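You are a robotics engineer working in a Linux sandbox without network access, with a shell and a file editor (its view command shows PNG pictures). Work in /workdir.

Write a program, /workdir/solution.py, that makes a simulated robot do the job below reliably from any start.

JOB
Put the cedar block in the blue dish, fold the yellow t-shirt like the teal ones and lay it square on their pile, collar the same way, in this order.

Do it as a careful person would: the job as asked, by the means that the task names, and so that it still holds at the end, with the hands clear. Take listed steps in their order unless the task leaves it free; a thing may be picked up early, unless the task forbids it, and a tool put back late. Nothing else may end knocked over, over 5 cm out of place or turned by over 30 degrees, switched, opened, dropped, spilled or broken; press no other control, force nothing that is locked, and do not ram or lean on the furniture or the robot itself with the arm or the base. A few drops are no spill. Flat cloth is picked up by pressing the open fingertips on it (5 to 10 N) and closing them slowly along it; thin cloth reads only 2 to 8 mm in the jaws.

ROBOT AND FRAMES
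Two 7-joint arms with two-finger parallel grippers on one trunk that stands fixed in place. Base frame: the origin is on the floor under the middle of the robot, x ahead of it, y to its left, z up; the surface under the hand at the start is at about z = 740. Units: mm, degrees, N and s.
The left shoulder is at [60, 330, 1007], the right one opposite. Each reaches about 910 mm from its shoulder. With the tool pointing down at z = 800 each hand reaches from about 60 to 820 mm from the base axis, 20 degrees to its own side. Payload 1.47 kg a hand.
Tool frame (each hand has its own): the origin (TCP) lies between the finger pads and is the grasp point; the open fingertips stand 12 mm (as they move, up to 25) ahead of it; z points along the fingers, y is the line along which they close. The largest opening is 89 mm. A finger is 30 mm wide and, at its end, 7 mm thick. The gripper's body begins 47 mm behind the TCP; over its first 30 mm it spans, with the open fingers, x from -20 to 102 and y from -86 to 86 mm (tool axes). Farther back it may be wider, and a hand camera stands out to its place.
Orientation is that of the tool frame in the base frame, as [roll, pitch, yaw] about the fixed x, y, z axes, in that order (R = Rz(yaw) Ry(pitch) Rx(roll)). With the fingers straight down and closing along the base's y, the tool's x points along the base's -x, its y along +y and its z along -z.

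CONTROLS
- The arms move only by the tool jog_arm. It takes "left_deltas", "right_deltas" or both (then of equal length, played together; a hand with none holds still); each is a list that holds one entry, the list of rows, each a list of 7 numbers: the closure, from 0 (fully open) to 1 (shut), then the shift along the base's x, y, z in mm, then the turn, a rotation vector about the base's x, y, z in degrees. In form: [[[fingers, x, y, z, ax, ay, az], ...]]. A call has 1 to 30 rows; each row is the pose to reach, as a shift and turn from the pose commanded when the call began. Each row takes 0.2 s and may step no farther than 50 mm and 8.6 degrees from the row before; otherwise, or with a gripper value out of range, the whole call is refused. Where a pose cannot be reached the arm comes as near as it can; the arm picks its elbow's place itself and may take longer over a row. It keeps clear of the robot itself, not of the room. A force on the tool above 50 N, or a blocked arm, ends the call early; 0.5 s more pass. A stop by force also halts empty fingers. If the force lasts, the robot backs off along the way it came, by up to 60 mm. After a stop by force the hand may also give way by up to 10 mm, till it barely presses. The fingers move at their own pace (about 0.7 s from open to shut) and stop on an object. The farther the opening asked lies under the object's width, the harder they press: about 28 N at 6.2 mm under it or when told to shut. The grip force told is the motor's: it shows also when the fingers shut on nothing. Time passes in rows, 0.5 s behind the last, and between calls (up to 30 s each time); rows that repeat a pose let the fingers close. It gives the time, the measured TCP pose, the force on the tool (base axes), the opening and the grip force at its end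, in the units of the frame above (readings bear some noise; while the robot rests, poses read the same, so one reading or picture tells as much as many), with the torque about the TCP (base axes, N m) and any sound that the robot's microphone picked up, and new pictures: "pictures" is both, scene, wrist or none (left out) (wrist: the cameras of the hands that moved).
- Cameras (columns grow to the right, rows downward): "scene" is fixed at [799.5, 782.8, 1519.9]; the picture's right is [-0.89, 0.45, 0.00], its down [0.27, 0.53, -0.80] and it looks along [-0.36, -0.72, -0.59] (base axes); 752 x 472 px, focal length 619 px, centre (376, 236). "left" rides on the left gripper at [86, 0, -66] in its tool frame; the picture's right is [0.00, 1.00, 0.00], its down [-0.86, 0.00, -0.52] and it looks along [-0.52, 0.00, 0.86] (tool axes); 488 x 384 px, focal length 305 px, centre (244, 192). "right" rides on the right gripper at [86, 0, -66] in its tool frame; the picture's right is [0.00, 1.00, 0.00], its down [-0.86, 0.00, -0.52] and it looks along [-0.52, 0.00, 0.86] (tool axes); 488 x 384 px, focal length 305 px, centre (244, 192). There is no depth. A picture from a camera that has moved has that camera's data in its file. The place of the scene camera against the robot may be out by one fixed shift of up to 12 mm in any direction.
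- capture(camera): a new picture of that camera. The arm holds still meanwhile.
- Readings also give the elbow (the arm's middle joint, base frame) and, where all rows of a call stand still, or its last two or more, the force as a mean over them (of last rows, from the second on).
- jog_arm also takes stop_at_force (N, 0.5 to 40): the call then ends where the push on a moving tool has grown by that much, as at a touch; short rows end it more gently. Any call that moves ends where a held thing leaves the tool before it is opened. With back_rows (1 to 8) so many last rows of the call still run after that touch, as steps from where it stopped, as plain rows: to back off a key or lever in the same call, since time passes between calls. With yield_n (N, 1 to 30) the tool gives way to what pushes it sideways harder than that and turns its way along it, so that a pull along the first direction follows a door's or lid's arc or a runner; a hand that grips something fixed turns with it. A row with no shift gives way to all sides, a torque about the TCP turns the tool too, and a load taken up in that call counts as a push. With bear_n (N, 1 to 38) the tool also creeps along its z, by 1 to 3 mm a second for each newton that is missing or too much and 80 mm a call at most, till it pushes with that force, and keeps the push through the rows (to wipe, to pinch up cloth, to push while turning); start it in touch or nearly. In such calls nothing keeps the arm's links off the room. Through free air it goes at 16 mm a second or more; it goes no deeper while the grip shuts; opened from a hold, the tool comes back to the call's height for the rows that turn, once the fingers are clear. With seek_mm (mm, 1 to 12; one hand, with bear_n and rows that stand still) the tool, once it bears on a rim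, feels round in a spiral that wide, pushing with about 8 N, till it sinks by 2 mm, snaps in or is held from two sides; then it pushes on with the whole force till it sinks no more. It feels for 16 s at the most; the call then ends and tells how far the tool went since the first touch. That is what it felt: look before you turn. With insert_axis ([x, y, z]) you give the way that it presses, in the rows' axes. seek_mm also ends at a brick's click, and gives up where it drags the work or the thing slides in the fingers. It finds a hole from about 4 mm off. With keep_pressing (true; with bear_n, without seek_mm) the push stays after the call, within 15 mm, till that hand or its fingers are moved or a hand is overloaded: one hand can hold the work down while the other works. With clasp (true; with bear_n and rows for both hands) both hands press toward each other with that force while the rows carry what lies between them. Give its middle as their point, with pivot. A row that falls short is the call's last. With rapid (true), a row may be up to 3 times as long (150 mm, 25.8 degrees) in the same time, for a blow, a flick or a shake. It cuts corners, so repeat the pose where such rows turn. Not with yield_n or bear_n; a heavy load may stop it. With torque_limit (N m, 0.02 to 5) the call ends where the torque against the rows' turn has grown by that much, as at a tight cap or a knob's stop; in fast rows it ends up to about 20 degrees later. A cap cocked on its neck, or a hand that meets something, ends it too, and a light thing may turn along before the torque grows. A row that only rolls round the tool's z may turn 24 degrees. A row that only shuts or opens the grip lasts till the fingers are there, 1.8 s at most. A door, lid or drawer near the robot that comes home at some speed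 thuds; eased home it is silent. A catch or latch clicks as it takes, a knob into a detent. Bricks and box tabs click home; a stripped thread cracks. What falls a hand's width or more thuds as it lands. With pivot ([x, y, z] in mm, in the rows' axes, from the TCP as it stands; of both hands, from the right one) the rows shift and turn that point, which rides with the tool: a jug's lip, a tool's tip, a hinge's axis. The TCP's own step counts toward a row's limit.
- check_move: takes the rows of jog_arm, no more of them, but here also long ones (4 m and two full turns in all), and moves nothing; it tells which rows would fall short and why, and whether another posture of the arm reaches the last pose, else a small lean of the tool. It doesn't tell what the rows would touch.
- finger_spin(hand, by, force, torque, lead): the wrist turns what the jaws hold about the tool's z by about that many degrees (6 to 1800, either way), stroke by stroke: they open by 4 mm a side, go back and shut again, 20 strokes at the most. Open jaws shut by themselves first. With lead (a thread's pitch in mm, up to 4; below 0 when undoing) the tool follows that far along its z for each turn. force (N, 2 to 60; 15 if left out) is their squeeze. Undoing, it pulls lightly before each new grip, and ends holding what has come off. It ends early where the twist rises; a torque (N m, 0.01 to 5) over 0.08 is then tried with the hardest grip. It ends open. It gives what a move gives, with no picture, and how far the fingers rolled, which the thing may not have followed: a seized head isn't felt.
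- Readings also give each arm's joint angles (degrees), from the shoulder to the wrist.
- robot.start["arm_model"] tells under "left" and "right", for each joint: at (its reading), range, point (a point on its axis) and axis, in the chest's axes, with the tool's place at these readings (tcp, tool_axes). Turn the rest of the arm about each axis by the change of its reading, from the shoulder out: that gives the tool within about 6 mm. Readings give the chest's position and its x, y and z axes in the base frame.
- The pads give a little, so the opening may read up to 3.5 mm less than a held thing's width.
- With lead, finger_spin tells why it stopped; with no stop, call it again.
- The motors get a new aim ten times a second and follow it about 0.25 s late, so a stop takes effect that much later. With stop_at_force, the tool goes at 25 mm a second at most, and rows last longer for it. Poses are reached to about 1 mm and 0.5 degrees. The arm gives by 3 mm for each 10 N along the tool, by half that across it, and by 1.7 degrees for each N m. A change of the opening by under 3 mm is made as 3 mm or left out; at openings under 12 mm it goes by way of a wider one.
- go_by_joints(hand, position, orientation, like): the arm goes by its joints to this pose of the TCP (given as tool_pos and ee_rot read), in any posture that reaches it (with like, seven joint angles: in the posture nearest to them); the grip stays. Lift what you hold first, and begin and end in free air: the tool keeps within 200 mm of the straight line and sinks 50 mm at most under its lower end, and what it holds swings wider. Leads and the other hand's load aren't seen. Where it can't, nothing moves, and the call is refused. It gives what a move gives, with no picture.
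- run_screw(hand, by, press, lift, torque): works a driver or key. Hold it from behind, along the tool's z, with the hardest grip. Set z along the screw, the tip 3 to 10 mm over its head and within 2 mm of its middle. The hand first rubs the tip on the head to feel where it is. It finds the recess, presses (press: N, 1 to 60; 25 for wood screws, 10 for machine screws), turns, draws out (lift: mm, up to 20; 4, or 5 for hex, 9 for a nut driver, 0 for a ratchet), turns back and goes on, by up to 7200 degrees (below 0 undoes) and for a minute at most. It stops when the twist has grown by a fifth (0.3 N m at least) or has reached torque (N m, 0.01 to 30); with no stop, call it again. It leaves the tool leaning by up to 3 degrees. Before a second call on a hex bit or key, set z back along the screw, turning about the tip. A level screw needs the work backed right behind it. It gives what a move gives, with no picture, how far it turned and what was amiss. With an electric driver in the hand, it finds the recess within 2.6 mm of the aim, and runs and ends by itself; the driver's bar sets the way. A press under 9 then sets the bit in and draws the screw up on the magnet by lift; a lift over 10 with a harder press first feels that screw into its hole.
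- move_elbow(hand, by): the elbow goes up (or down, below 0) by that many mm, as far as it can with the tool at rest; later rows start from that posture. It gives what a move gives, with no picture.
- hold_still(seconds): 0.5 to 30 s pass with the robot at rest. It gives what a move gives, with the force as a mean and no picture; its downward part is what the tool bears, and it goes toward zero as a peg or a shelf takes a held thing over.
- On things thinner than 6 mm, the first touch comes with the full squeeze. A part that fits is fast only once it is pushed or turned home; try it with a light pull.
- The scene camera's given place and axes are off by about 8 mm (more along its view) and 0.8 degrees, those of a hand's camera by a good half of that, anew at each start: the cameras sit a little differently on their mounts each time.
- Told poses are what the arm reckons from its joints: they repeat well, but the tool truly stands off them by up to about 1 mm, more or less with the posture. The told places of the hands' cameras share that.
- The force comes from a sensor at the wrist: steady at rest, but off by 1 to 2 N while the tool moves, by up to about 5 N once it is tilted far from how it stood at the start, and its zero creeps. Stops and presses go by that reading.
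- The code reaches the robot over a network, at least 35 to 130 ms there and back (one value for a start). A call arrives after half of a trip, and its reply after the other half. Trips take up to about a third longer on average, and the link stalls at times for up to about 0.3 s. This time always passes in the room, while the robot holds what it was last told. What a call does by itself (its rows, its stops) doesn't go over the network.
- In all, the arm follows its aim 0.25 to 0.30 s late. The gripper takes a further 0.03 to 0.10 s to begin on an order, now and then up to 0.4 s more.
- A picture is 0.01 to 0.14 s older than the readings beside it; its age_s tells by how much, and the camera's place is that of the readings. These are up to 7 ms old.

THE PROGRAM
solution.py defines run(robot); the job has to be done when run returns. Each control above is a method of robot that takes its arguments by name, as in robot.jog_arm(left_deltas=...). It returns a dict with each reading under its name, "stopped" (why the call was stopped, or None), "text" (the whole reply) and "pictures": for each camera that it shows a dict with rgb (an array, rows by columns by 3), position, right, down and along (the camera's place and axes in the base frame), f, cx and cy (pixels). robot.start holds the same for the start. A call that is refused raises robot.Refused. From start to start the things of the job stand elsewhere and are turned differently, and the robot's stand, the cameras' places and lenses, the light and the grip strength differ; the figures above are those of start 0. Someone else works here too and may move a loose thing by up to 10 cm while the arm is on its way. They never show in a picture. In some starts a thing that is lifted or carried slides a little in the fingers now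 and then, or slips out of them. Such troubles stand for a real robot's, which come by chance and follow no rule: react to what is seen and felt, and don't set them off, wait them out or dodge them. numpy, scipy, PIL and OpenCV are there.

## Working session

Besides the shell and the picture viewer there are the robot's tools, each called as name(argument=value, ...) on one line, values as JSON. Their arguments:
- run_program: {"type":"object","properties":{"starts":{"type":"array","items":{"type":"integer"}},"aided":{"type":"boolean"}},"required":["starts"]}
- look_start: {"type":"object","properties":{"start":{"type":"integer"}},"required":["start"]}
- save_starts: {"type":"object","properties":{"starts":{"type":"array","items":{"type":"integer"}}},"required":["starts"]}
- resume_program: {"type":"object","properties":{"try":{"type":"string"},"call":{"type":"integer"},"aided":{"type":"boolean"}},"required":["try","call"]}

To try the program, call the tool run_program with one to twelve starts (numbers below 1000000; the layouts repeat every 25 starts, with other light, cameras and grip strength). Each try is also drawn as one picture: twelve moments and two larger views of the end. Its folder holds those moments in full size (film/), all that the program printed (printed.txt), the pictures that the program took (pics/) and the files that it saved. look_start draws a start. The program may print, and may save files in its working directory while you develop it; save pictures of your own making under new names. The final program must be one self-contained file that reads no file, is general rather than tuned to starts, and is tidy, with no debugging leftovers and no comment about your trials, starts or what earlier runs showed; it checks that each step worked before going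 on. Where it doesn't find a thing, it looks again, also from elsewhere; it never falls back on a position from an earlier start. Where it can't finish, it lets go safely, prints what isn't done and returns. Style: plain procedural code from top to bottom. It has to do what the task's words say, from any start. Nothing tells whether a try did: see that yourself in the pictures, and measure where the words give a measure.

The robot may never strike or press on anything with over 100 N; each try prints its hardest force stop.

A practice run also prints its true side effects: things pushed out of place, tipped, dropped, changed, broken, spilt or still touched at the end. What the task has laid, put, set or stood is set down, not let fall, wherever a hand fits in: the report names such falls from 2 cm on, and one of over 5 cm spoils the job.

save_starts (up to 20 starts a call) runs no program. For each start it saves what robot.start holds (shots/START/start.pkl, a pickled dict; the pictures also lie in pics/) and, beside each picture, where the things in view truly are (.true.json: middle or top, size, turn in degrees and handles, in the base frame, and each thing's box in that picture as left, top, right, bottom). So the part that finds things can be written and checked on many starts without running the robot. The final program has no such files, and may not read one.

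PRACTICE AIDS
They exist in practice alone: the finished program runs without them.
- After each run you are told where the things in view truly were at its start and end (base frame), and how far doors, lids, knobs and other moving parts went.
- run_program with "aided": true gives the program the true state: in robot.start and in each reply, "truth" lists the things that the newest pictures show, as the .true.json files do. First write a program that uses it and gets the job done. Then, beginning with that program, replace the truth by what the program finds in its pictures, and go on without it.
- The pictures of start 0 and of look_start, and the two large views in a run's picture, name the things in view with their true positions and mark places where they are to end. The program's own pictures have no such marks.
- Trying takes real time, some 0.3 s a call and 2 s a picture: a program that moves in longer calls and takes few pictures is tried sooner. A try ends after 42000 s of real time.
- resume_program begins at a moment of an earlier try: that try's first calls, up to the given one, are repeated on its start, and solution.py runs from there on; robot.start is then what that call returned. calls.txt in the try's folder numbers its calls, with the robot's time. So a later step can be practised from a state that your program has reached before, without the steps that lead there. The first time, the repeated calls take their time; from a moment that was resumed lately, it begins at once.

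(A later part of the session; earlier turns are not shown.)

run_program(starts=[0,1,2,6,10,20], aided=true)

```text
start 0: the program ran to its end; ended at 244 s after 89 calls; force stops 0; side effects: none; picture: runs/009_start0/film.png
truly, at the start (base frame, mm): cedar block middle [618.0, 11.0, 791.0], turned -66.0 degrees; blue dish top [479.0, 289.0, 744.0], turned 80.0 degrees; yellow t-shirt middle [624.0, -431.0, 775.0], its own corners (two of the hem, then the upper outer ends) [[647.0, -354.0, 742.0], [647.0, -432.0, 741.0], [524.0, -423.0, 741.0], [709.0, -390.0, 743.0]], the middle of its top edge [551.0, -508.0, 742.0], 17% lying open; blue dish middle [479.0, 289.0, 749.0], turned 170.0 degrees
truly, at the end (base frame, mm): cedar block middle [481.0, 289.0, 754.0], turned -10.0 degrees; blue dish top [479.0, 289.0, 744.0], turned 80.0 degrees; yellow t-shirt middle [645.0, -278.0, 751.0], its own corners (two of the hem, then the upper outer ends) [[457.0, -475.0, 742.0], [402.0, -143.0, 751.0], [695.0, -29.0, 788.0], [763.0, -525.0, 754.0]], the middle of its top edge [779.0, -262.0, 743.0], 71% lying open; folded teal t-shirt middle [609.0, 15.0, 771.0], turned -73.0 degrees; folded teal t-shirt middle [623.0, 22.0, 750.0], turned -78.0 degrees; folded green shorts middle [549.0, -778.0, 748.0], turned -91.0 degrees; blue dish middle [479.0, 289.0, 749.0], turned 170.0 degrees
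The shirt does not lie folded on the pile.

start 1: the program ran to its end; ended at 240 s after 85 calls; force stops 0; side effects: none; picture: runs/009_start1/film.png
truly, at the start (base frame, mm): cedar block middle [561.0, 11.0, 791.0], turned -81.0 degrees; blue dish top [589.0, 219.0, 744.0], turned 103.0 degrees; yellow t-shirt middle [627.0, -432.0, 775.0], its own corners (two of the hem, then the upper outer ends) [[625.0, -351.0, 742.0], [649.0, -426.0, 741.0], [530.0, -456.0, 741.0], [695.0, -366.0, 743.0]], the middle of its top edge [582.0, -528.0, 742.0], 17% lying open; folded teal t-shirt middle [555.0, 9.0, 771.0], turned -91.0 degrees; folded teal t-shirt middle [564.0, 10.0, 750.0], turned -94.0 degrees; blue dish middle [589.0, 219.0, 749.0], turned -167.0 degrees
truly, at the end (base frame, mm): cedar block middle [592.0, 213.0, 754.0], turned -168.0 degrees; blue dish top [589.0, 219.0, 744.0], turned 103.0 degrees; yellow t-shirt middle [512.0, 3.0, 800.0], its own corners (two of the hem, then the upper outer ends) [[484.0, -38.0, 798.0], [503.0, 64.0, 783.0], [524.0, -9.0, 782.0], [595.0, -13.0, 793.0]], the middle of its top edge [660.0, -13.0, 783.0], 28% lying open

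start 2: the program ran to its end; ended at 96 s after 36 calls; force stops 0; side effects: none; picture: runs/009_start2/film.png
truly, at the start (base frame, mm): cedar block middle [568.0, 208.0, 791.0], turned -46.0 degrees; blue dish top [573.0, 454.0, 744.0], turned 99.0 degrees; yellow t-shirt middle [630.0, -214.0, 775.0], its own corners (two of the hem, then the upper outer ends) [[629.0, -133.0, 742.0], [652.0, -208.0, 741.0], [532.0, -237.0, 741.0], [698.0, -149.0, 743.0]], the middle of its top edge [584.0, -310.0, 742.0], 17% lying open; folded teal t-shirt middle [565.0, 203.0, 771.0], turned -57.0 degrees; folded teal t-shirt middle [570.0, 212.0, 750.0], turned -60.0 degrees
truly, at the end (base frame, mm): cedar block middle [568.0, 208.0, 791.0], turned -46.0 degrees; blue dish top [573.0, 454.0, 744.0], turned 99.0 degrees; yellow t-shirt middle [630.0, -214.0, 775.0], its own corners (two of the hem, then the upper outer ends) [[629.0, -133.0, 742.0], [652.0, -208.0, 741.0], [532.0, -237.0, 741.0], [698.0, -149.0, 743.0]], the middle of its top edge [584.0, -310.0, 742.0], 17% lying open
The block is not in the dish, and the shirt is not folded.

start 6: the program ran to its end; ended at 244 s after 83 calls; force stops 0; side effects: none; picture: runs/009_start6/film.png
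truly, at the start (base frame, mm): cedar block middle [594.0, 212.0, 791.0], turned -79.0 degrees; blue dish top [579.0, 479.0, 744.0], turned 117.0 degrees; yellow t-shirt middle [688.0, -166.0, 775.0], its own corners (two of the hem, then the upper outer ends) [[695.0, -86.0, 742.0], [711.0, -162.0, 741.0], [589.0, -179.0, 741.0], [763.0, -108.0, 743.0]], the middle of its top edge [632.0, -256.0, 742.0], 17% lying open; folded teal t-shirt middle [588.0, 209.0, 771.0], turned -90.0 degrees; folded teal t-shirt middle [597.0, 213.0, 750.0], turned -92.0 degrees; blue dish middle [579.0, 479.0, 749.0], turned -153.0 degrees
truly, at the end (base frame, mm): cedar block middle [586.0, 479.0, 754.0], turned -154.0 degrees; blue dish top [579.0, 479.0, 744.0], turned 117.0 degrees; yellow t-shirt middle [373.0, -104.0, 752.0], its own corners (two of the hem, then the upper outer ends) [[369.0, -232.0, 757.0], [569.0, -292.0, 757.0], [299.0, -275.0, 740.0], [345.0, 37.0, 763.0]], the middle of its top edge [334.0, -43.0, 771.0], 39% lying open; folded teal t-shirt middle [583.0, 211.0, 771.0], turned -90.0 degrees; folded teal t-shirt middle [596.0, 213.0, 750.0], turned -92.0 degrees
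The shirt does not lie folded on the pile.

start 10: the program ran to its end; ended at 205 s after 73 calls; force stops 0; side effects: none; picture: runs/009_start10/film.png
truly, at the start (base frame, mm): cedar block middle [567.0, 83.0, 791.0], turned -101.0 degrees; blue dish top [515.0, 319.0, 744.0], turned 101.0 degrees; yellow t-shirt middle [729.0, -373.0, 775.0], its own corners (two of the hem, then the upper outer ends) [[718.0, -293.0, 742.0], [750.0, -364.0, 741.0], [635.0, -409.0, 741.0], [789.0, -300.0, 743.0]], the middle of its top edge [695.0, -474.0, 742.0], 17% lying open; folded teal t-shirt middle [561.0, 83.0, 771.0], turned -112.0 degrees; folded teal t-shirt middle [571.0, 86.0, 750.0], turned -114.0 degrees; blue dish middle [515.0, 319.0, 749.0], turned -169.0 degrees
truly, at the end (base frame, mm): cedar block middle [522.0, 318.0, 754.0], turned -169.0 degrees; blue dish top [515.0, 319.0, 744.0], turned 101.0 degrees; yellow t-shirt middle [562.0, 92.0, 798.0], its own corners (two of the hem, then the upper outer ends) [[676.0, 82.0, 783.0], [653.0, 50.0, 783.0], [592.0, 54.0, 789.0], [549.0, 44.0, 794.0]], the middle of its top edge [671.0, 47.0, 788.0], 23% lying open

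start 20: the program ran to its end; ended at 271 s after 93 calls; force stops 0; side effects: none; picture: runs/009_start20/film.png
truly, at the start (base frame, mm): cedar block middle [633.0, 77.0, 791.0], turned -79.0 degrees; blue dish top [433.0, 311.0, 744.0], turned 86.0 degrees; yellow t-shirt middle [676.0, -392.0, 775.0], its own corners (two of the hem, then the upper outer ends) [[672.0, -312.0, 742.0], [698.0, -385.0, 741.0], [580.0, -419.0, 741.0], [742.0, -325.0, 743.0]], the middle of its top edge [634.0, -490.0, 742.0], 17% lying open; folded teal t-shirt middle [627.0, 75.0, 771.0], turned -90.0 degrees; blue dish middle [433.0, 311.0, 749.0], turned 176.0 degrees; folded teal t-shirt middle [636.0, 78.0, 750.0], turned -93.0 degrees
truly, at the end (base frame, mm): cedar block middle [437.0, 307.0, 754.0], turned -5.0 degrees; blue dish top [433.0, 311.0, 744.0], turned 86.0 degrees; yellow t-shirt middle [442.0, -229.0, 737.0], its own corners (two of the hem, then the upper outer ends) [[584.0, -399.0, 756.0], [394.0, -425.0, 755.0], [317.0, -116.0, 608.0], [685.0, -143.0, 741.0]], the middle of its top edge [442.0, -23.0, 742.0], 73% lying open; folded green shorts middle [499.0, -728.0, 748.0], turned -91.0 degrees; folded teal t-shirt middle [627.0, 75.0, 771.0], turned -90.0 degrees; folded teal t-shirt middle [636.0, 78.0, 750.0], turned -93.0 degrees; blue dish middle [433.0, 311.0, 749.0], turned 176.0 degrees
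The shirt does not lie folded on the pile.
```

```bash
cd /workdir; cat tmp/rows.py; ls runs/009_start1; cat tmp/B.txt | cut -c1-250
```

```text
import sys,glob,cv2,numpy as np
out,sc,n=sys.argv[1],float(sys.argv[2]),int(sys.argv[3]); rows=[]
for d in sys.argv[4:]:
    fs=sorted(glob.glob(d+'/v[0-9]*.png'))[1:][:n]; ims=[cv2.resize(cv2.imread(f),None,fx=sc,fy=sc,interpolation=cv2.INTER_AREA) for f in fs] or [np.zeros((round(330*sc),round(380*sc),3),'u1')]
    cv2.putText(ims[0],d.split('/')[-1],(4,ims[0].shape[0]-5),0,.45,(255,255,255)); rows.append(np.hstack(ims+[ims[0]*0]*(n-len(ims))))
cv2.imwrite(out,np.vstack(rows))
calls.txt
film
film.png
g01_hang.png
g02_hang.png
g03_hang.png
g04_hang.png
g05_hang.png
g06_hang.png
g07_draped.png
g07_over_pile.png
log.txt
pics
printed.txt
s01.pkl
s02.pkl
s03.pkl
s04.pkl
s05.pkl
s06.pkl
s07.pkl
s08.pkl
solution.py
v01.png
v02.png
v03.png
v04.png
v05.png
v06.png
v07.png
v08.png
0 t 58 active 20 real 19 3 ['flat', 'halved', 'piled']  ['on pile [-122. -112.  102.  113.] [-107. -101.  113.  124.] [-67.   1.]'] ('TRUE', [-124, 119, -108, 123, 773, 811], [102, 1], [-65, -1]) ['hands close']
1 t 60 active 20 real 21 3 ['flat', 'halved', 'piled']  ['on pile [-117. -109.  109.  118.] [-112. -104.  112.  119.] [-66.  -1.]'] ('TRUE', [-115, 119, -111, 116, 778, 807], [105, 4], [-62, -2]) ['hands close']
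2 t 57 active 20 real 21 3 ['flat', 'halved', 'piled']  ['on pile [-115. -109.  109.  117.] [-108. -101.  109.  118.] [-66.  -6.]'] ('TRUE', [-115, 117, -106, 117, 777, 805], [104, -2], [-63, -6]) ['hands close']
3 t 58 active 20 real 21 3 ['flat', 'halved', 'piled']  ['on pile [-115. -108.  110.  120.] [-115. -107.  106.  112.] [-64.  -8.]'] ('TRUE', [-116, 117, -114, 111, 781, 808], [104, -2], [-63, -8]) ['hands close']
The shirt does not lie folded on the pile.
4 t 75 active 38 real 27 3 ['flat', 'strand', 'diagonal']  [] ('TRUE', [-313, -40, -126, 311, 738, 779], [-134, -111], [-172, 50]) []
5 t 58 active 20 real 20 3 ['flat', 'halved', 'piled']  ['on pile [-118. -111.  106.  122.] [-113. -105.  107.  114.] [-68.  -4.]'] ('TRUE', [-117, 122, -111, 114, 777, 813], [104, -7], [-64, -4]) ['hands close']
6 t 58 active 20 real 21 3 ['flat', 'halved', 'piled']  ['on pile [-115. -107.  109.  119.] [-106. -100.  112.  120.] [-65.  -2.]'] ('TRUE', [-119, 115, -104, 120, 775, 806], [102, 3], [-65, -2]) ['hands close']
The shirt does not lie folded on the pile.
7 t 76 active 32 real 27 3 ['flat', 'strand', 'diagonal']  [] ('TRUE', [-407, -144, -241, 232, 741, 765], [-342, -199], [-337, -36]) []
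8 t 60 active 20 real 22 3 ['flat', 'halved', 'piled']  ['on pile [-114. -107.  110.  118.] [-116. -106.  107.  115.] [-64.  -7.]'] ('TRUE', [-116, 117, -112, 122, 775, 805], [104, 1], [-63, -4]) ['hands close']
9 t 60 active 26 real 25 3 ['flat', 'halved', 'piled']  ['on pile [-121. -112.  107.  117.] [-111. -103.  110.  116.] [-69.  -3.]'] ('TRUE', [-119, 116, -110, 117, 778, 808], [102, 2], [-65, -3]) ['hands close']
10 t 58 active 20 real 22 3 ['flat', 'halved', 'piled']  ['on pile [-117. -110.  111.  120.] [-108. -102.  110.  119.] [-67.  -5.]'] ('TRUE', [-116, 116, -106, 120, 776, 805], [103, 0], [-64, -4]) ['hands close']
11 t 58 active 27 real 23 3 ['flat', 'halved', 'piled']  ['on pile [-147. -130.   98.  111.] [-128. -112.  107.  120.] [-59. -10.]'] ('TRUE', [-149, 117, -130, 120, 741, 823], [103, 3], [-58, -8]) ['hands close']
The shirt does not lie folded on the pile.
12 t 74 active 36 real 29 3 ['flat', 'strand', 'diagonal']  [] ('TRUE', [-342, 26, -359, 35, 566, 798], [-72, -137], [-141, -155]) ['hands close']
13 t 58 active 20 real 22 3 ['flat', 'halved', 'piled']  ['on pile [-120. -113.  105.  113.] [-111. -103.  111.  118.] [-70.  -6.]'] ('TRUE', [-119, 113, -110, 119, 776, 808], [100, 0], [-67, -5]) ['hands close']
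14 t 58 active 20 real 22 3 ['flat', 'halved', 'piled']  ['on pile [-118. -111.  105.  116.] [-108.  -99.  109.  118.] [-68.  -2.]'] ('TRUE', [-119, 115, -108, 119, 778, 806], [101, 5], [-66, -1]) ['hands close']
15 t 59 active 29 real 26 3 ['flat', 'halved', 'piled']  ['on pile [-124. -114.   77.   82.] [-105.  -96.  103.  115.] None'] ('TRUE', [-125, 84, -106, 115, 782, 828], [68, -6], [-75, 5]) ['hands close']
The shirt does not lie folded on the pile.
16 t 75 active 35 real 29 3 ['flat', 'strand', 'diagonal']  [] ('TRUE', [-347, 23, -237, 107, 741, 814], [-220, -201], [-132, -120]) ['hands close']
17 t 58 active 25 real 25 3 ['flat', 'halved', 'piled']  ['on pile [-121. -113.  103.  112.] [-112. -106.  109.  119.] [-70.  -5.]'] ('TRUE', [-123, 110, -111, 121, 777, 805], [95, -4], [-72, -4]) ['hands close']
18 t 58 active 20 real 20 3 ['flat', 'halved', 'piled']  ['on pile [-128. -117.   99.  112.] [-110. -100.  114.  122.] [-68.   3.]'] ('TRUE', [-127, 115, -108, 124, 774, 806], [102, -2], [-65, 2]) ['hands close']
19 t 58 active 20 real 20 3 ['flat', 'halved', 'piled']  ['on pile [-111. -105.  115.  124.] [-111. -104.  110.  118.] [-63.  -0.]'] ('TRUE', [-111, 122, -110, 117, 777, 805], [108, 0], [-59, 0]) ['hands close']
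20 t 58 active 20 real 19 3 ['flat', 'halved', 'piled']  ['on pile [-116. -110.  106.  116.] [-108. -102.  112.  120.] [-67.  -1.]'] ('TRUE', [-119, 113, -107, 121, 774, 806], [101, 2], [-67, 0]) ['hands close']
21 t 58 active 26 real 22 3 ['flat', 'halved', 'piled']  ['on pile [-114. -107.  111.  120.] [-109. -102.  109.  118.] [-65.  -5.]'] ('TRUE', [-115, 118, -108, 119, 778, 805], [105, 0], [-62, -5]) ['hands close']
22 t 59 active 20 real 20 3 ['flat', 'halved', 'piled']  ['on pile [-123. -113.  108.  121.] [-113. -106.  108.  116.] [-69.  -1.]'] ('TRUE', [-122, 119, -113, 115, 777, 805], [99, -8], [-67, -1]) ['hands close']
23 t 60 active 26 real 21 3 ['flat', 'halved', 'piled']  ['on pile [-121. -113.  104.  113.] [-114. -107.  107.  115.] [-71.  -7.]'] ('TRUE', [-121, 112, -115, 115, 778, 805], [98, -8], [-70, -7]) ['hands close']
24 t 58 active 20 real 20 3 ['flat', 'halved', 'piled']  ['on pile [-114. -108.  111.  119.] [-112. -102.  109.  118.] [-64.  -6.]'] ('TRUE', [-114, 119, -111, 119, 776, 805], [106, 0], [-61, -4]) ['hands close']
```

```bash
cd /workdir; cat > tmp/grid.py <<'EOF'
import sys,glob,cv2,numpy as np
out,sc,per,pat=sys.argv[1],float(sys.argv[2]),int(sys.argv[3]),sys.argv[4]; rows=[]
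for d in sys.argv[5:]:
    fs=sorted(glob.glob(d+'/'+pat)); fs=[f for f in fs if not f.endswith('v01.png')]
    ims=[cv2.resize(cv2.imread(f),None,fx=sc,fy=sc,interpolation=cv2.INTER_AREA) for f in fs]
    if not ims: continue
    for im,f in zip(ims,fs): cv2.putText(im,d.split('/')[-1].replace('start','')+(' '+f.split('/')[-1][:-4] if pat[0]!='v' else ''),(4,im.shape[0]-5),0,.45,(255,255,255))
    ims+=[ims[0]*0]*(-len(ims)%per); rows+=[np.hstack(ims[i:i+per]) for i in range(0,len(ims),per)]
cv2.imwrite(out,np.vstack(rows))
EOF
python3 tmp/grid.py tmp/a.png 1 4 'v*.png' runs/009_start1 runs/009_start10; python3 tmp/grid.py tmp/b.png 1 4 'v*.png' runs/009_start0 runs/009_start6; python3 tmp/grid.py tmp/c.png 1 4 'v*.png' runs/009_start20
```

```text
(no output)
```

View /workdir/tmp/a.png

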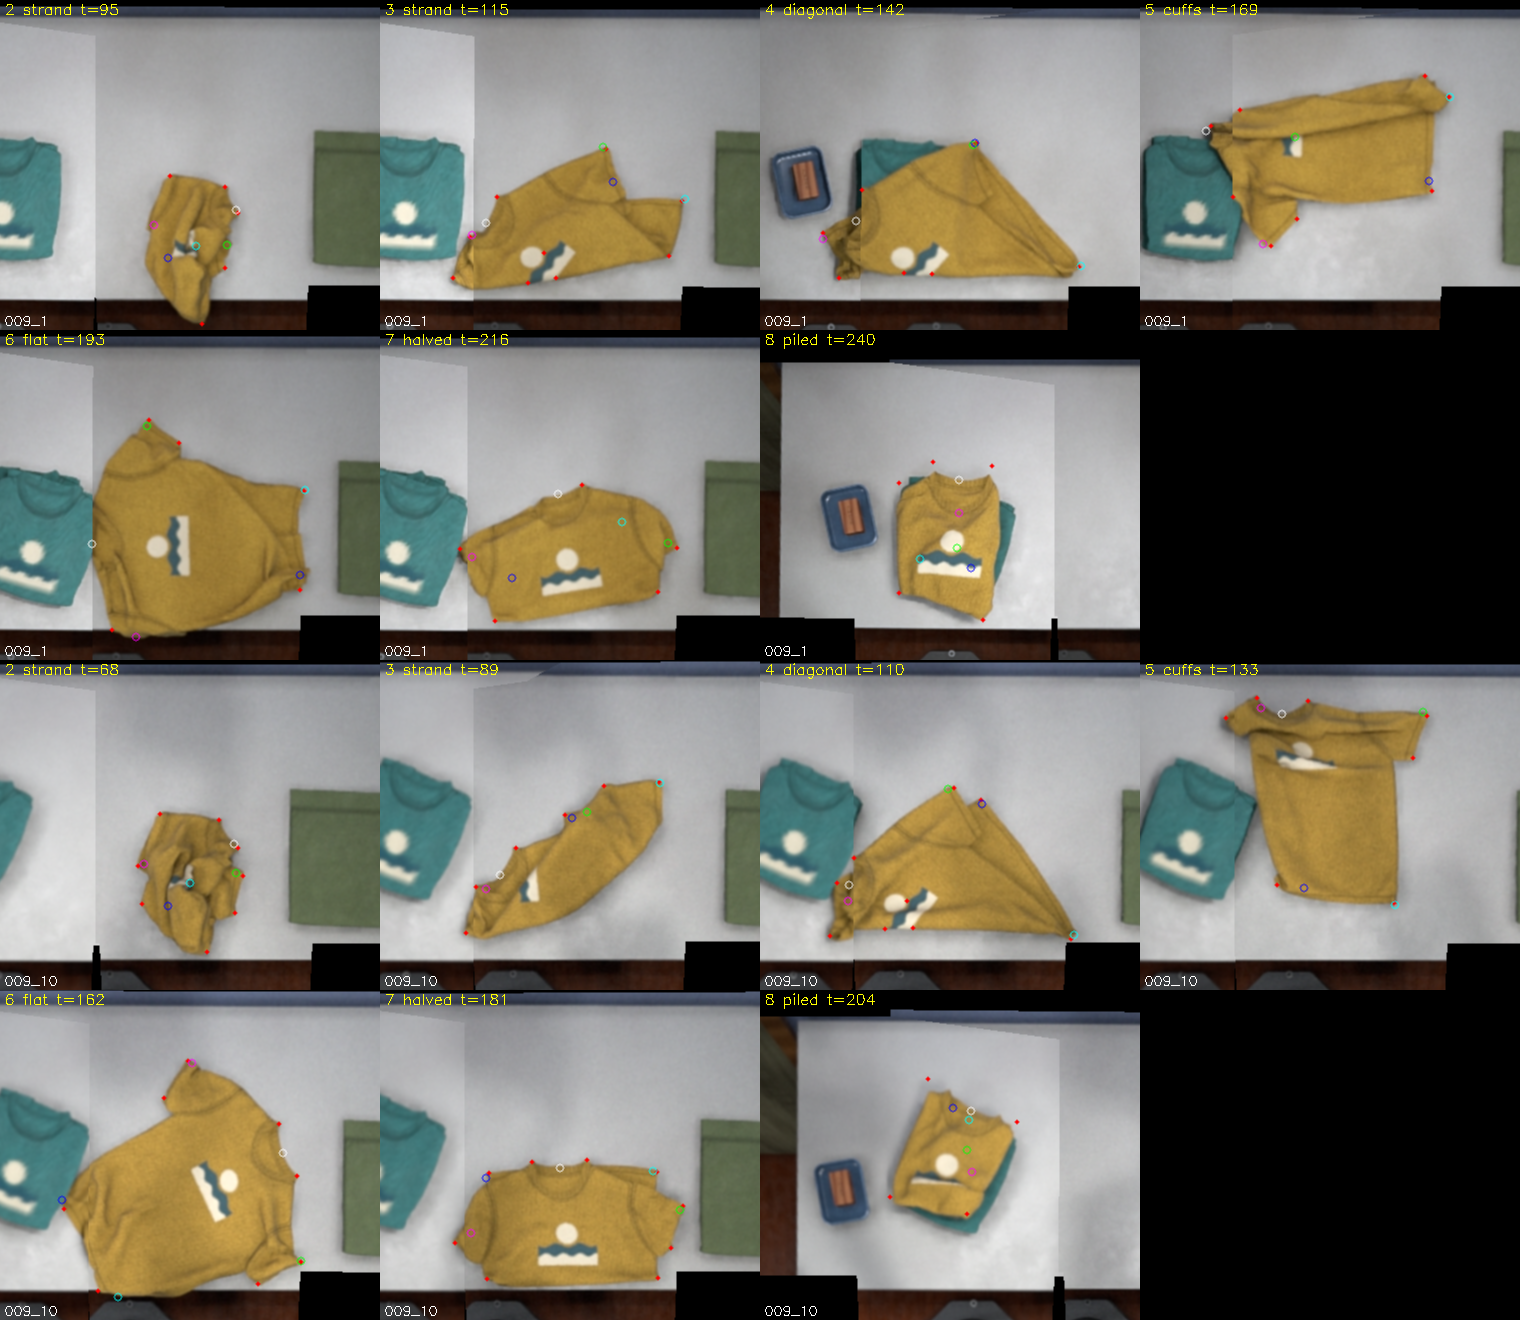

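View /workdir/tmp/b.png

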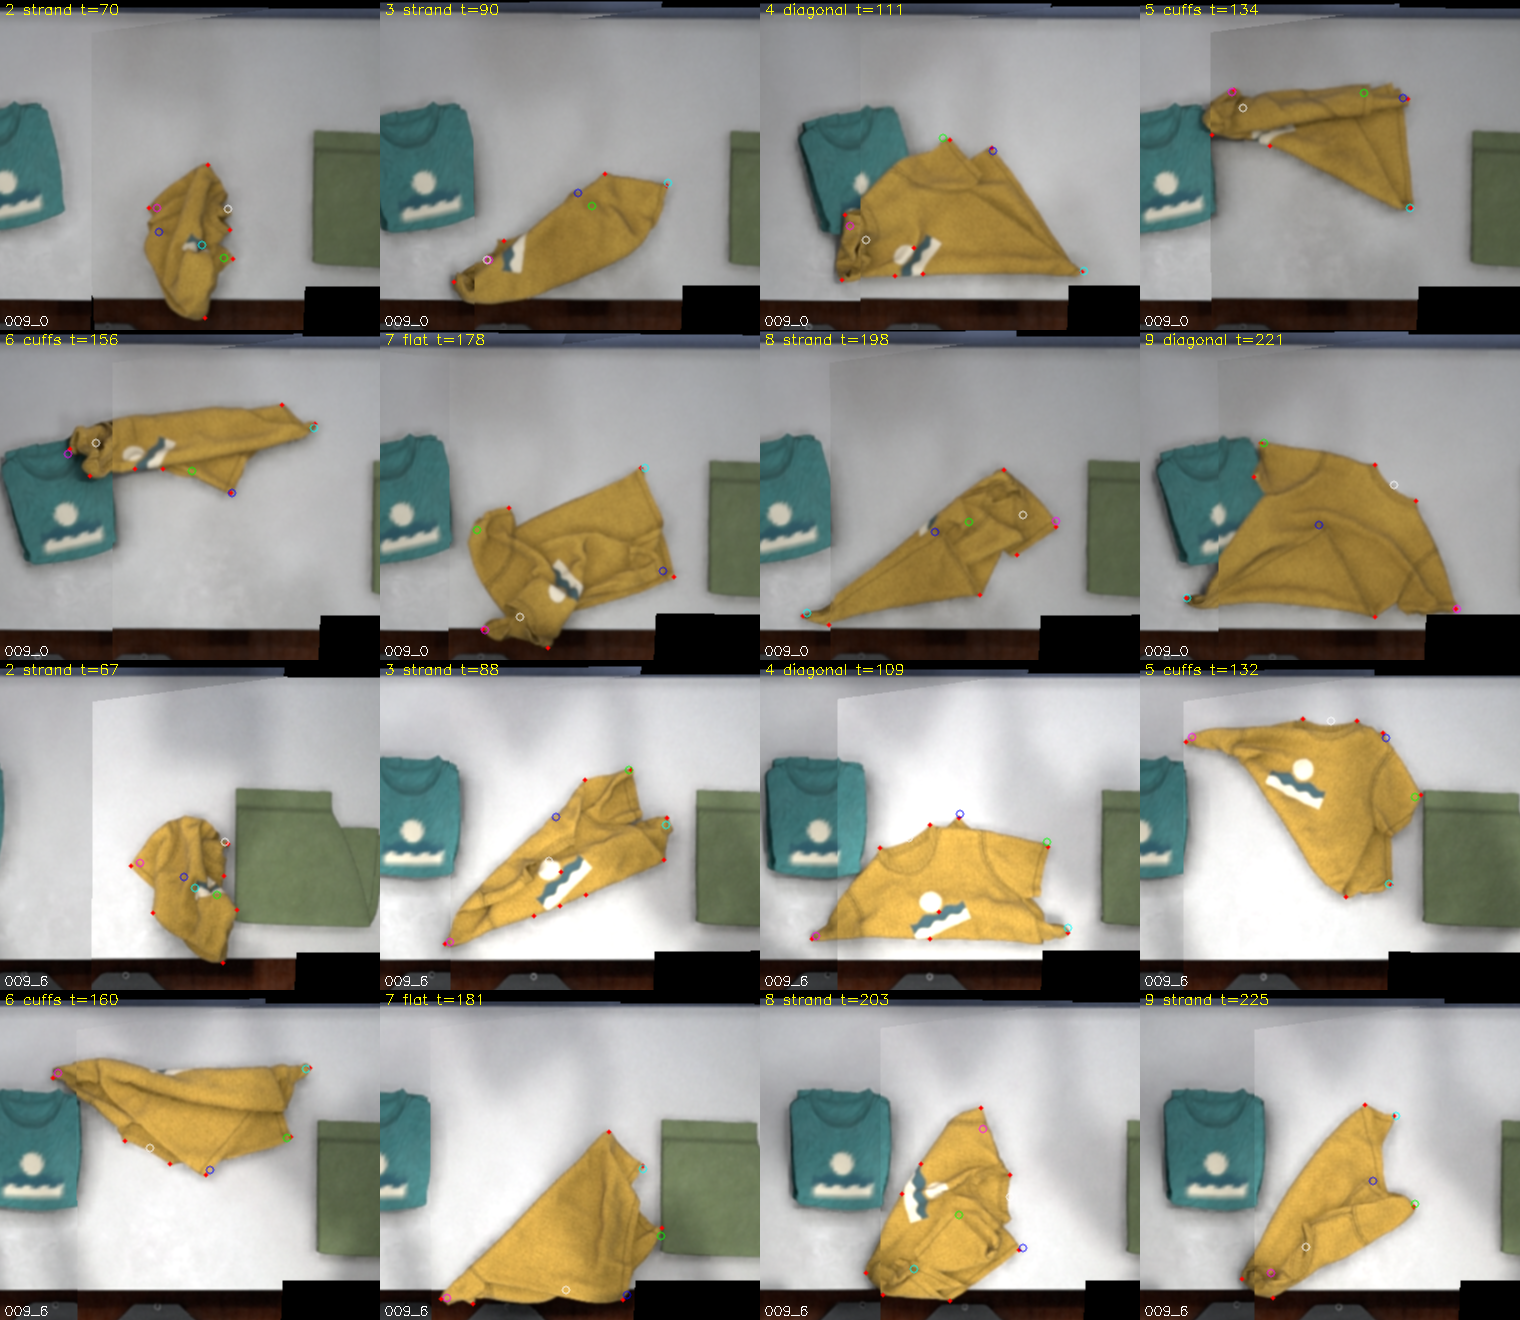

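View /workdir/tmp/c.png

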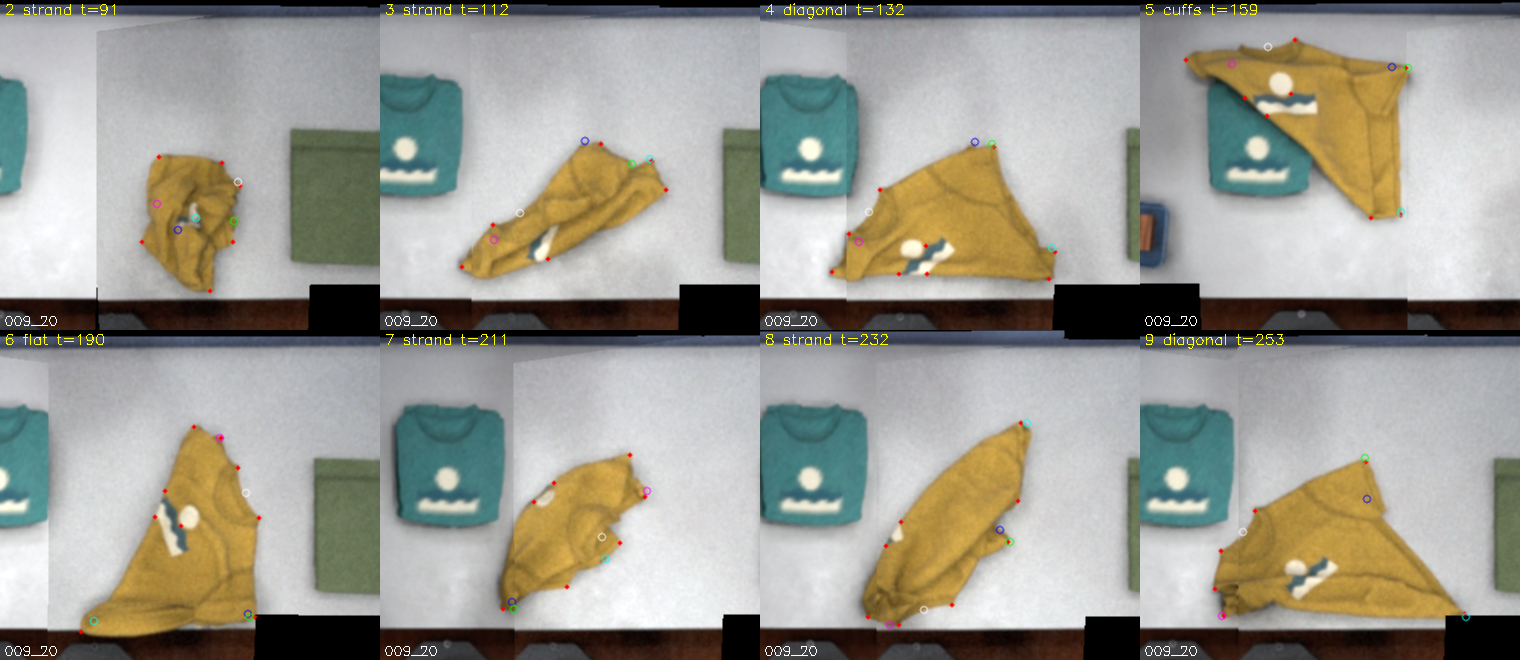

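```bash
cd /workdir; cut -c1-230 runs/009_start10/log.txt | sed 's/ q\[[^]]*\]//g'
```

```text
  0.0       | l [370, 127, 1106] w88.8 f[0, 0, 0] r [540, -299, 1021] w88.8 f[0, 0, 0] 
  3.2       | l [400, 480, 1100] w88.8 f[0, 0, 0] r [540, -298, 1021] w88.8 f[0, 0, 0] 
  6.9       | l [400, 480, 1100] w88.8 f[0, 0, 0] r [430, -380, 1130] w88.8 f[0, 0, 0] 
  9.1       | l [385, 230, 1244] w88.8 f[0, 0, 0] r [385, -470, 1244] w88.8 f[0, 0, 0] 
 11.8       | l [385, 210, 1242] w88.8 f[0, 0, 0] r [386, -491, 1242] w88.8 f[0, 0, 0] 
 11.8 mount left [ 2.2 -1.3]
 11.8 mount right [-3.5 10. ]
 15.2       | l [321, 381, 1294] w88.8 f[0, 0, 0] r [321, -29, 1293] w88.8 f[0, 0, 0] 
 15.2 table [ 312. -628.] [890. 418.]
 17.6       | l [317, 149, 1294] w88.8 f[0, 0, 0] r [318, -261, 1294] w88.8 f[0, 0, 0] 
 17.6 box 5 [572.  80.] 80 71 45
 17.6 box 200 [520. 318.] 11 132 102
 17.6 block in dish? 7 -244
 17.6 block grip left 0 0 0
 19.8       | l [317, 149, 1294] w88.8 f[0, 0, 0] r [318, -528, 1244] w88.8 f[-1, 1, 0] 
 22.8       | l [568, 63, 967] w66.0 f[0, 0, 0] r [318, -527, 1244] w88.8 f[0, 1, 0] 
 22.8 box 5 [569.  83.] 79 74 41
 24.2       | l [569, 82, 849] w66.0 f[0, 0, 0] r [318, -527, 1244] w88.8 f[-1, 1, 0] 
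 28.5       | l [569, 82, 801] w66.0 f[0, 0, 0] r [318, -527, 1244] w88.8 f[-1, 1, -1] stopped in row 18 (left hand): the force on the tool changed by as much as
 28.5 felt 783.15
 29.3       | l [569, 83, 808] w66.0 f[0, 0, 0] r [318, -527, 1244] w88.8 f[-1, 1, -1] 
 30.7       | l [569, 82, 809] w40.0 f[0, 0, 0] r [318, -527, 1244] w88.8 f[0, 1, -1] 
 31.5       | l [569, 82, 854] w40.0 f[0, 0, 0] r [318, -527, 1244] w88.8 f[0, 0, -1] 
 34.9       | l [503, 315, 928] w40.0 f[0, 0, 0] r [318, -527, 1244] w88.8 f[0, 0, -1] 
 34.9 box 200 [521. 318.] 11 127 103
 36.3       | l [522, 318, 803] w40.0 f[0, 0, 0] r [318, -527, 1244] w88.8 f[0, 0, -1] 
 39.4       | l [522, 317, 772] w40.0 f[0, 0, 0] r [318, -527, 1244] w88.8 f[0, 0, 0] stopped in row 12 (left hand): the force on the tool changed by as much as
 41.4       | l [522, 319, 771] w49.9 f[0, 0, 0] r [318, -527, 1244] w88.8 f[0, 0, -1] 
 45.2       | l [317, 218, 1295] w88.8 f[0, 0, 0] r [318, -200, 1295] w88.8 f[-1, 0, 0] 
 45.2 box 5 [516. 310.] 11 67 37
 45.2 box 200 [519. 318.] 11 132 101
 45.2 box 5 [527. 316.] 11 72 39
 45.2 block in dish? 7 -3
 47.7       | l [318, 57, 1294] w88.8 f[0, 0, 0] r [317, -352, 1294] w88.8 f[-1, 0, 0] 
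 47.7 print [488. 116.] -22.4 sun 54 0 band [ 33. 123.] 3480 2008
 47.7 pile (array([560.21453857,  80.1292572 ]), np.float64(-22.390196941796376)) (array([560.21453857,  80.1292572 ]), 157.93209838867188, 231.1337890625, 205.18508911132812)
 49.4       | l [317, 111, 1294] w88.8 f[0, -1, 0] r [318, -300, 1294] w88.8 f[-1, 0, 0] 
 49.4 ===== 1 ['heap'] area 33644.0 [{'name': 'yellow t-shirt', 'centre': [729.0, -373.0, 775.0], 'corners': [[625.0, -366.0, 746.0], [687.0, -487.0, 747.0], [820.0, -395.0, 750.0], [775.0, -254.0, 744.0]], 'top_z': 868.0, 'own_co
 49.4 hem (0, None, 0, 0)
 49.4 plan 0.02 [ 692. -416.] -10 1 320.0
 53.9       | l [317, 110, 1294] w88.8 f[0, 0, 0] r [713, -374, 808] w88.8 f[0, 0, 0] 
 56.5       | l [317, 110, 1294] w88.8 f[0, 0, 0] r [713, -374, 809] w15.1 f[0, 0, 1] 
 58.6       | l [317, 110, 1294] w88.8 f[0, 0, 0] r [729, -424, 1122] w15.1 f[0, 0, -1] 
 62.6       | l [317, 110, 1294] w88.8 f[0, 0, 0] r [382, -360, 787] w15.1 f[3, -1, 12] 
 65.8       | l [317, 110, 1294] w88.8 f[0, 0, 0] r [377, -360, 851] w45.1 f[0, 0, 0] 
 68.9       | l [318, 40, 1294] w88.8 f[0, 0, 0] r [318, -388, 1295] w88.8 f[0, 0, 0] 
 68.9 ===== 2 ['heap', 'strand'] area 42500.0 [{'name': 'yellow t-shirt', 'centre': [441.0, -359.0, 764.0], 'corners': [[326.0, -400.0, 743.0], [593.0, -428.0, 742.0], [605.0, -309.0, 749.0], [419.0, -268.0, 751.0]], 'top_z': 835.
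 68.9 hem (np.float64(0.33292555179860156), array([ 460., -412.]), np.float64(84.80557109226521), np.float64(132.54433220624713))
 68.9 strand (array([ 328., -400.]), np.float64(-143.64936365755156), np.float32(0.65583915)) (array([ 604., -306.]), np.float64(31.07213118997277), np.float32(0.6481052)) 291.57
 68.9 plan 0.41 [ 716. -464.] -50 1 530.0
 68.9 pinch right [ 585. -317.] yaw 31 tilt 0.0 askew 0
 73.2       | l [317, 40, 1294] w88.8 f[0, 0, 0] r [586, -317, 768] w40.0 f[0, 0, 4] 
 75.8       | l [317, 40, 1294] w88.8 f[0, 0, 0] r [587, -317, 768] w4.0 f[-1, 0, 6] 
 79.2       | l [317, 40, 1294] w88.8 f[0, 0, 0] r [727, -494, 1323] w3.6 f[0, 1, -1] 
 84.4       | l [317, 40, 1294] w88.8 f[0, 0, 0] r [374, -58, 780] w3.6 f[0, 0, 0] 
 86.4       | l [318, 40, 1294] w88.8 f[0, 0, 0] r [374, -59, 851] w44.4 f[0, 0, 0] 
 89.7       | l [317, 148, 1295] w88.8 f[0, 0, 0] r [318, -261, 1294] w88.8 f[0, 1, 0] 
 89.7 ===== 3 ['heap', 'strand', 'strand'] area 60640.0 [{'name': 'yellow t-shirt', 'centre': [494.0, -237.0, 755.0], 'corners': [[352.0, -76.0, 759.0], [583.0, -436.0, 748.0], [667.0, -433.0, 743.0], [369.0, -36.0, 756.0]], 'top_
 89.7 hem (np.float64(0.4183201056534662), array([ 602., -289.]), np.float64(-155.22485943116808), np.float64(157.4960316960399))
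 89.7 strand (array([366., -46.]), np.float64(121.98262270364793), np.float32(0.6914153)) (array([ 668., -432.]), np.float64(-40.086336973268374), np.float32(0.6844548)) 490.1
 89.7 spread cost 0.45
 89.7 plan 1.4 [ 692. -224.] 0 1 330.0
 89.7 pinch left [378. -65.] yaw -51 tilt 0.0 askew 1
 89.7 pinch right [ 651. -418.] yaw -53 tilt 0.0 askew -1
 94.2       | l [378, -66, 768] w40.4 f[-1, 0, 4] r [651, -417, 767] w39.6 f[0, 0, 2] 
 97.8       | l [378, -66, 769] w4.8 f[0, 0, 6] r [652, -418, 767] w2.9 f[0, 0, 6] 
101.0       | l [726, 6, 1129] w4.3 f[0, 0, 0] r [729, -445, 1130] w2.4 f[-1, 1, 0] 
105.0       | l [362, -1, 780] w4.3 f[0, 0, 0] r [362, -447, 780] w2.4 f[0, 0, 0] 
106.8       | l [362, -2, 850] w44.4 f[0, 0, 0] r [361, -447, 850] w44.9 f[0, 0, 0] 
110.5       | l [317, 186, 1294] w88.8 f[0, 0, 0] r [318, -224, 1295] w88.8 f[-1, 0, 0] 
110.5 ===== 4 ['heap', 'strand', 'strand', 'diagonal'] area 86996.0 [{'name': 'yellow t-shirt', 'centre': [462.0, -182.0, 750.0], 'corners': [[353.0, 25.0, 758.0], [350.0, -461.0, 753.0], [635.0, -280.0, 742.0], [517.0, -21.0, 742
110.5 hem (np.float64(0.6590526061862968), array([ 365., -304.]), np.float64(-3.9825205718290277), np.float64(158.38244852255568))
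110.5 spread cost 0.55
110.5 plan 4.15 [ 404. -200.] 0 -1 370.0
110.5 pinch left [373.   2.] yaw -41 tilt 0.0 askew 0
110.5 pinch right [ 634. -224.] yaw -40 tilt 0.0 askew 1
114.8       | l [373, 1, 768] w40.8 f[-1, 0, 5] r [635, -224, 767] w40.0 f[0, 0, 2] 
117.8       | l [373, 1, 771] w8.8 f[0, -1, 6] r [636, -224, 767] w4.3 f[-1, 0, 5] 
121.6       | l [359, -25, 1172] w7.6 f[0, 0, 0] r [359, -373, 1170] w4.3 f[0, 0, 0] 
123.9       | l [358, 2, 1173] w7.6 f[0, -3, 0] r [359, -403, 1172] w4.3 f[0, 4, 0] stopped in row 5 (left hand): the force on the tool changed by as much as was a
127.9       | l [768, -1, 779] w7.6 f[0, -2, 1] r [773, -395, 779] w4.3 f[-1, 2, 0] 
129.8       | l [759, 4, 847] w44.4 f[0, 0, 0] r [772, -396, 851] w44.4 f[0, 0, 0] 
133.9       | l [316, 210, 1294] w88.3 f[0, 0, 0] r [316, -200, 1295] w88.8 f[-1, 0, 0] 
133.9 ===== 5 ['heap', 'strand', 'strand', 'diagonal', 'cuffs'] area 111060.0 [{'name': 'yellow t-shirt', 'centre': [666.0, -159.0, 750.0], 'corners': [[422.0, -322.0, 742.0], [804.0, -384.0, 745.0], [788.0, 22.0, 759.0], [462.0, 
133.9 hem (np.float64(0.8981463060512687), array([ 613., -351.]), np.float64(79.99202019855869), np.float64(189.88944151795275))
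133.9 plan 9.02 [ 692. -224.] 10 1 347.33
133.9 pinch left [ 451. -292.] yaw -13 tilt 10.0 askew -3
133.9 pinch right [ 786. -351.] yaw -12 tilt 6.0 askew -2
139.4       | l [440, -238, 924] w39.6 f[0, 0, 0] r [754, -341, 909] w39.6 f[0, 0, 0] 
139.4 SHORT 12 of 17 166 time_s: 139.4
left_tool_pos: [440.1, -237.9, 924.1]
left_ee_rot: [-179.9, -13.3, -11.3]
left_contact_force: [-0.1, 0.1, -0.2]
left_wrist_torque: [-0.02, -0.01, 0.0]
left_grip_width: 39.6
left_grasp_force: 0.1
left_joint angles: [-81.1, -65.0, 101.6, 69.6, 57.7, 76.2, 21.6]
left_elbow: [68.9, 55.1, 1
141.1       | l [455, -292, 769] w39.6 f[0, 0, 1] r [788, -352, 769] w39.6 f[-1, 1, 2] 
148.5       | l [456, -292, 769] w3.6 f[1, -1, 6] r [789, -351, 770] w7.6 f[0, 1, 6] 
153.3       | l [693, -42, 1236] w3.6 f[0, 0, 0] r [751, -381, 1235] w4.0 f[0, 1, 0] 
157.5       | l [321, -119, 780] w3.1 f[0, 0, 0] r [379, -451, 780] w4.0 f[0, 0, 1] 
159.4       | l [321, -118, 850] w44.9 f[0, 0, 0] r [379, -450, 850] w45.1 f[-1, 0, 0] 
162.8       | l [316, 156, 1294] w88.8 f[0, 0, 0] r [318, -255, 1295] w88.8 f[0, 0, 0] 
162.8 ===== 6 ['heap', 'strand', 'strand', 'diagonal', 'cuffs', 'flat'] area 147720.0 [{'name': 'yellow t-shirt', 'centre': [493.0, -263.0, 745.0], 'corners': [[304.0, -81.0, 733.0], [370.0, -480.0, 757.0], [767.0, -261.0, 743.0],
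162.8 print [ 509. -299.] -66.0 sun 42 5 band [ 43. 116.] 3544 1168
162.8 chest [1.   0.96 1.  ]
162.8 hem (np.float64(0.5827323948800069), array([ 317., -234.]), np.float64(2.5050928672414017), np.float64(160.15305179733542))
162.8 waist [ 487. -252.] {1: np.float64(166.4243773718154), -1: np.float64(164.98115843041055)}
162.8 plan 1.12 [ 572. -296.] 0 1 236.0
162.8 pinch left [ 621. -192.] yaw 2 tilt 22.0 askew -22
162.8 pinch right [ 355. -311.] yaw 24 tilt -2.0 askew 0
167.4       | l [624, -193, 770] w40.4 f[0, 0, 1] r [354, -312, 768] w39.6 f[0, 1, 1] 
169.2       | l [627, -201, 770] w2.4 f[0, 0, 6] r [355, -312, 768] w4.3 f[-1, 0, 5] 
172.8       | l [611, -140, 1035] w2.4 f[0, 0, 0] r [615, -448, 1037] w4.3 f[0, 0, 0] 
176.0       | l [336, -144, 780] w2.4 f[0, 0, 0] r [336, -448, 780] w4.3 f[0, 0, 0] 
177.8       | l [336, -144, 850] w44.4 f[0, 0, 0] r [338, -448, 850] w44.4 f[-1, 0, 0] 
181.5       | l [317, 114, 1294] w88.8 f[0, 0, 0] r [318, -295, 1295] w88.8 f[-1, 1, 0] 
181.5 ===== 7 ['heap', 'strand', 'strand', 'diagonal', 'cuffs', 'flat', 'halved'] area 91516.0 [{'name': 'yellow t-shirt', 'centre': [433.0, -299.0, 747.0], 'corners': [[332.0, -136.0, 756.0], [329.0, -476.0, 750.0], [550.0, -478.
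181.5 print [ 379. -299.] 0.1 sun 45 1 band [ 42. 116.] 3584 1296
181.5 chest [1. 1. 1.]
181.5 hem (np.float64(0.3113312067994818), array([ 558., -353.]), np.float64(-184.57392125990086), np.float64(125.39936203984452))
181.5 halved 243.21 [0.92 0.73]
181.5 pile way [23, 7, 1173, 19] 1 right far; fold 243.21
181.5 pinch right [ 511. -195.] yaw 2 tilt 0.0 askew 2
181.5 pinch left [ 345. -195.] yaw -2 tilt 20 askew -2
185.4       | l [350, -196, 772] w40.0 f[-1, 0, 5] r [512, -194, 768] w40.4 f[-1, 1, 6] 
188.4       | l [351, -196, 772] w5.2 f[0, 0, 7] r [512, -194, 769] w6.8 f[0, 0, 6] 
190.5       | l [348, -223, 1015] w4.8 f[1, 0, 0] r [511, -228, 1058] w6.8 f[-1, 0, -1] 
190.5 SHORT 5 of 22 422 time_s: 190.5
left_tool_pos: [348.4, -222.9, 1014.8]
left_ee_rot: [-179.8, -25.0, -1.4]
left_contact_force: [0.9, 0.0, 0.1]
left_wrist_torque: [-0.02, -0.03, 0.0]
left_grip_width: 4.8
left_grasp_force: 28.4
left_joint angles: [-57.2, -50.9, 98.1, 85.3, 33.1, 68.1, 44.1]
left_elbow: [-22.0, 107.0, 11
193.7       | l [487, 142, 1174] w4.8 f[0, 0, -1] r [631, 75, 1177] w6.5 f[-1, 1, 0] 
198.6       | l [511, 196, 820] w4.8 f[0, -1, 2] r [658, 134, 821] w6.5 f[-1, 0, 1] 
200.9       | l [497, 203, 885] w44.9 f[0, 0, 0] r [653, 129, 890] w45.1 f[0, 0, 0] 
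204.9       | l [318, 79, 1295] w88.8 f[0, 0, 0] r [317, -330, 1295] w88.3 f[-1, 1, 0] 
204.9 ===== 8 ['heap', 'strand', 'strand', 'diagonal', 'cuffs', 'flat', 'halved', 'piled'] area 47144.0 [{'name': 'yellow t-shirt', 'centre': [562.0, 92.0, 798.0], 'corners': [[451.0, 56.0, 828.0], [637.0, -29.0, 793.0], [701.0, 1
204.9 print [536. 134.] -1.2 sun 26 -39 band [21. 60.] 964 1460
204.9 on pile [-115.  -99.  117.  133.] [-88. -78.  99. 105.] None
204.9 end [{'name': 'cedar block', 'centre': [522.0, 318.0, 754.0], 'size': [70.0, 40.0, 20.0], 'yaw': -169.0, 'tilt': 0, 'foot_top_z': [744.0, 764.0]}, {'name': 'blue dish', 'top': [515.0, 319.0, 744.0], 'size': [82.0, 112.0], 'y
```

```bash
cd /workdir; ls runs/009_start10/pics | tail -8; ls runs/009_start10/film; python3 - <<'EOF'
import cv2,numpy as np,glob
rows=[]
for s in (1,10):
    d=f'runs/009_start{s}/'
    ims=[cv2.imread(d+f) for f in ('g05_hang.png','g06_hang.png','g07_over_pile.png','g07_draped.png')]
    ims=[cv2.resize(i[20:400,150:560],None,fx=1,fy=1) for i in ims]; rows.append(np.hstack(ims))
cv2.imwrite('tmp/a.png',np.vstack(rows))
EOF
grep -v '|' runs/009_start2/log.txt | cut -c1-200 | head -40
```

```text
092_scene.json
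092_scene.png
094_scene.json
094_scene.png
096_left.json
096_left.png
096_right.json
096_right.png
00_0s.png
01_23s.png
02_41s.png
03_59s.png
04_79s.png
05_90s.png
06_101s.png
07_122s.png
08_141s.png
09_163s.png
10_185s.png
11_205s.png
 11.7 mount left [ 1.3 -0.9]
 11.7 mount right [ 1.7 -9.2]
 15.0 table [ 360. -620.] [938. 568.]
 17.4 box 5 [458. 548.] 0 136 28
 17.4 box 5 [567. 208.] 135 69 41
 17.4 box 200 [570. 451.] 9 131 102
 17.4 block in dish? -40 -240
 17.4 block grip left 180 0 180
 22.2 box 5 [408. 408.] 90 308 84
 22.2 box 5 [388. 178.] 90 92 44
 24.3 box 5 [566. 211.] 135 65 49
 26.5 box 5 [407. 409.] 90 306 82
 26.5 box 5 [387. 179.] 90 90 42
 28.6 box 5 [566. 211.] 135 65 49
 32.2 box 5 [569. 209.] 135 71 40
 32.2 box 200 [572. 454.] 9 131 100
 32.2 block in dish? -40 -242
 32.2 block grip left 180 0 180
 37.4 box 5 [409. 409.] 90 306 86
 37.4 box 5 [388. 177.] 90 90 44
 39.5 box 5 [566. 210.] 135 65 51
 41.7 box 5 [408. 409.] 90 306 84
 41.7 box 5 [388. 179.] 90 94 44
 43.8 box 5 [566. 212.] 135 62 49
 47.3 box 5 [569. 210.] 135 72 40
 47.3 box 200 [571. 455.] 9 131 100
 47.3 block in dish? -41 -242
 47.3 block grip left 180 0 180
 53.2 box 5 [409. 409.] 90 306 86
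 53.2 box 5 [388. 178.] 90 92 44
 55.4 box 5 [567. 210.] 135 66 49
 57.5 box 5 [407. 409.] 90 306 82
 57.5 box 5 [388. 179.] 90 90 44
 59.7 box 5 [567. 211.] 135 65 51
 64.2 box 5 [569. 210.] 135 72 40
 64.2 box 200 [571. 455.] 9 131 100
 64.2 block in dish? -40 -242
 64.2 block grip left 180 0 180
 70.0 box 5 [410. 410.] 90 304 88
 70.0 box 5 [388. 178.] 90 92 44
```

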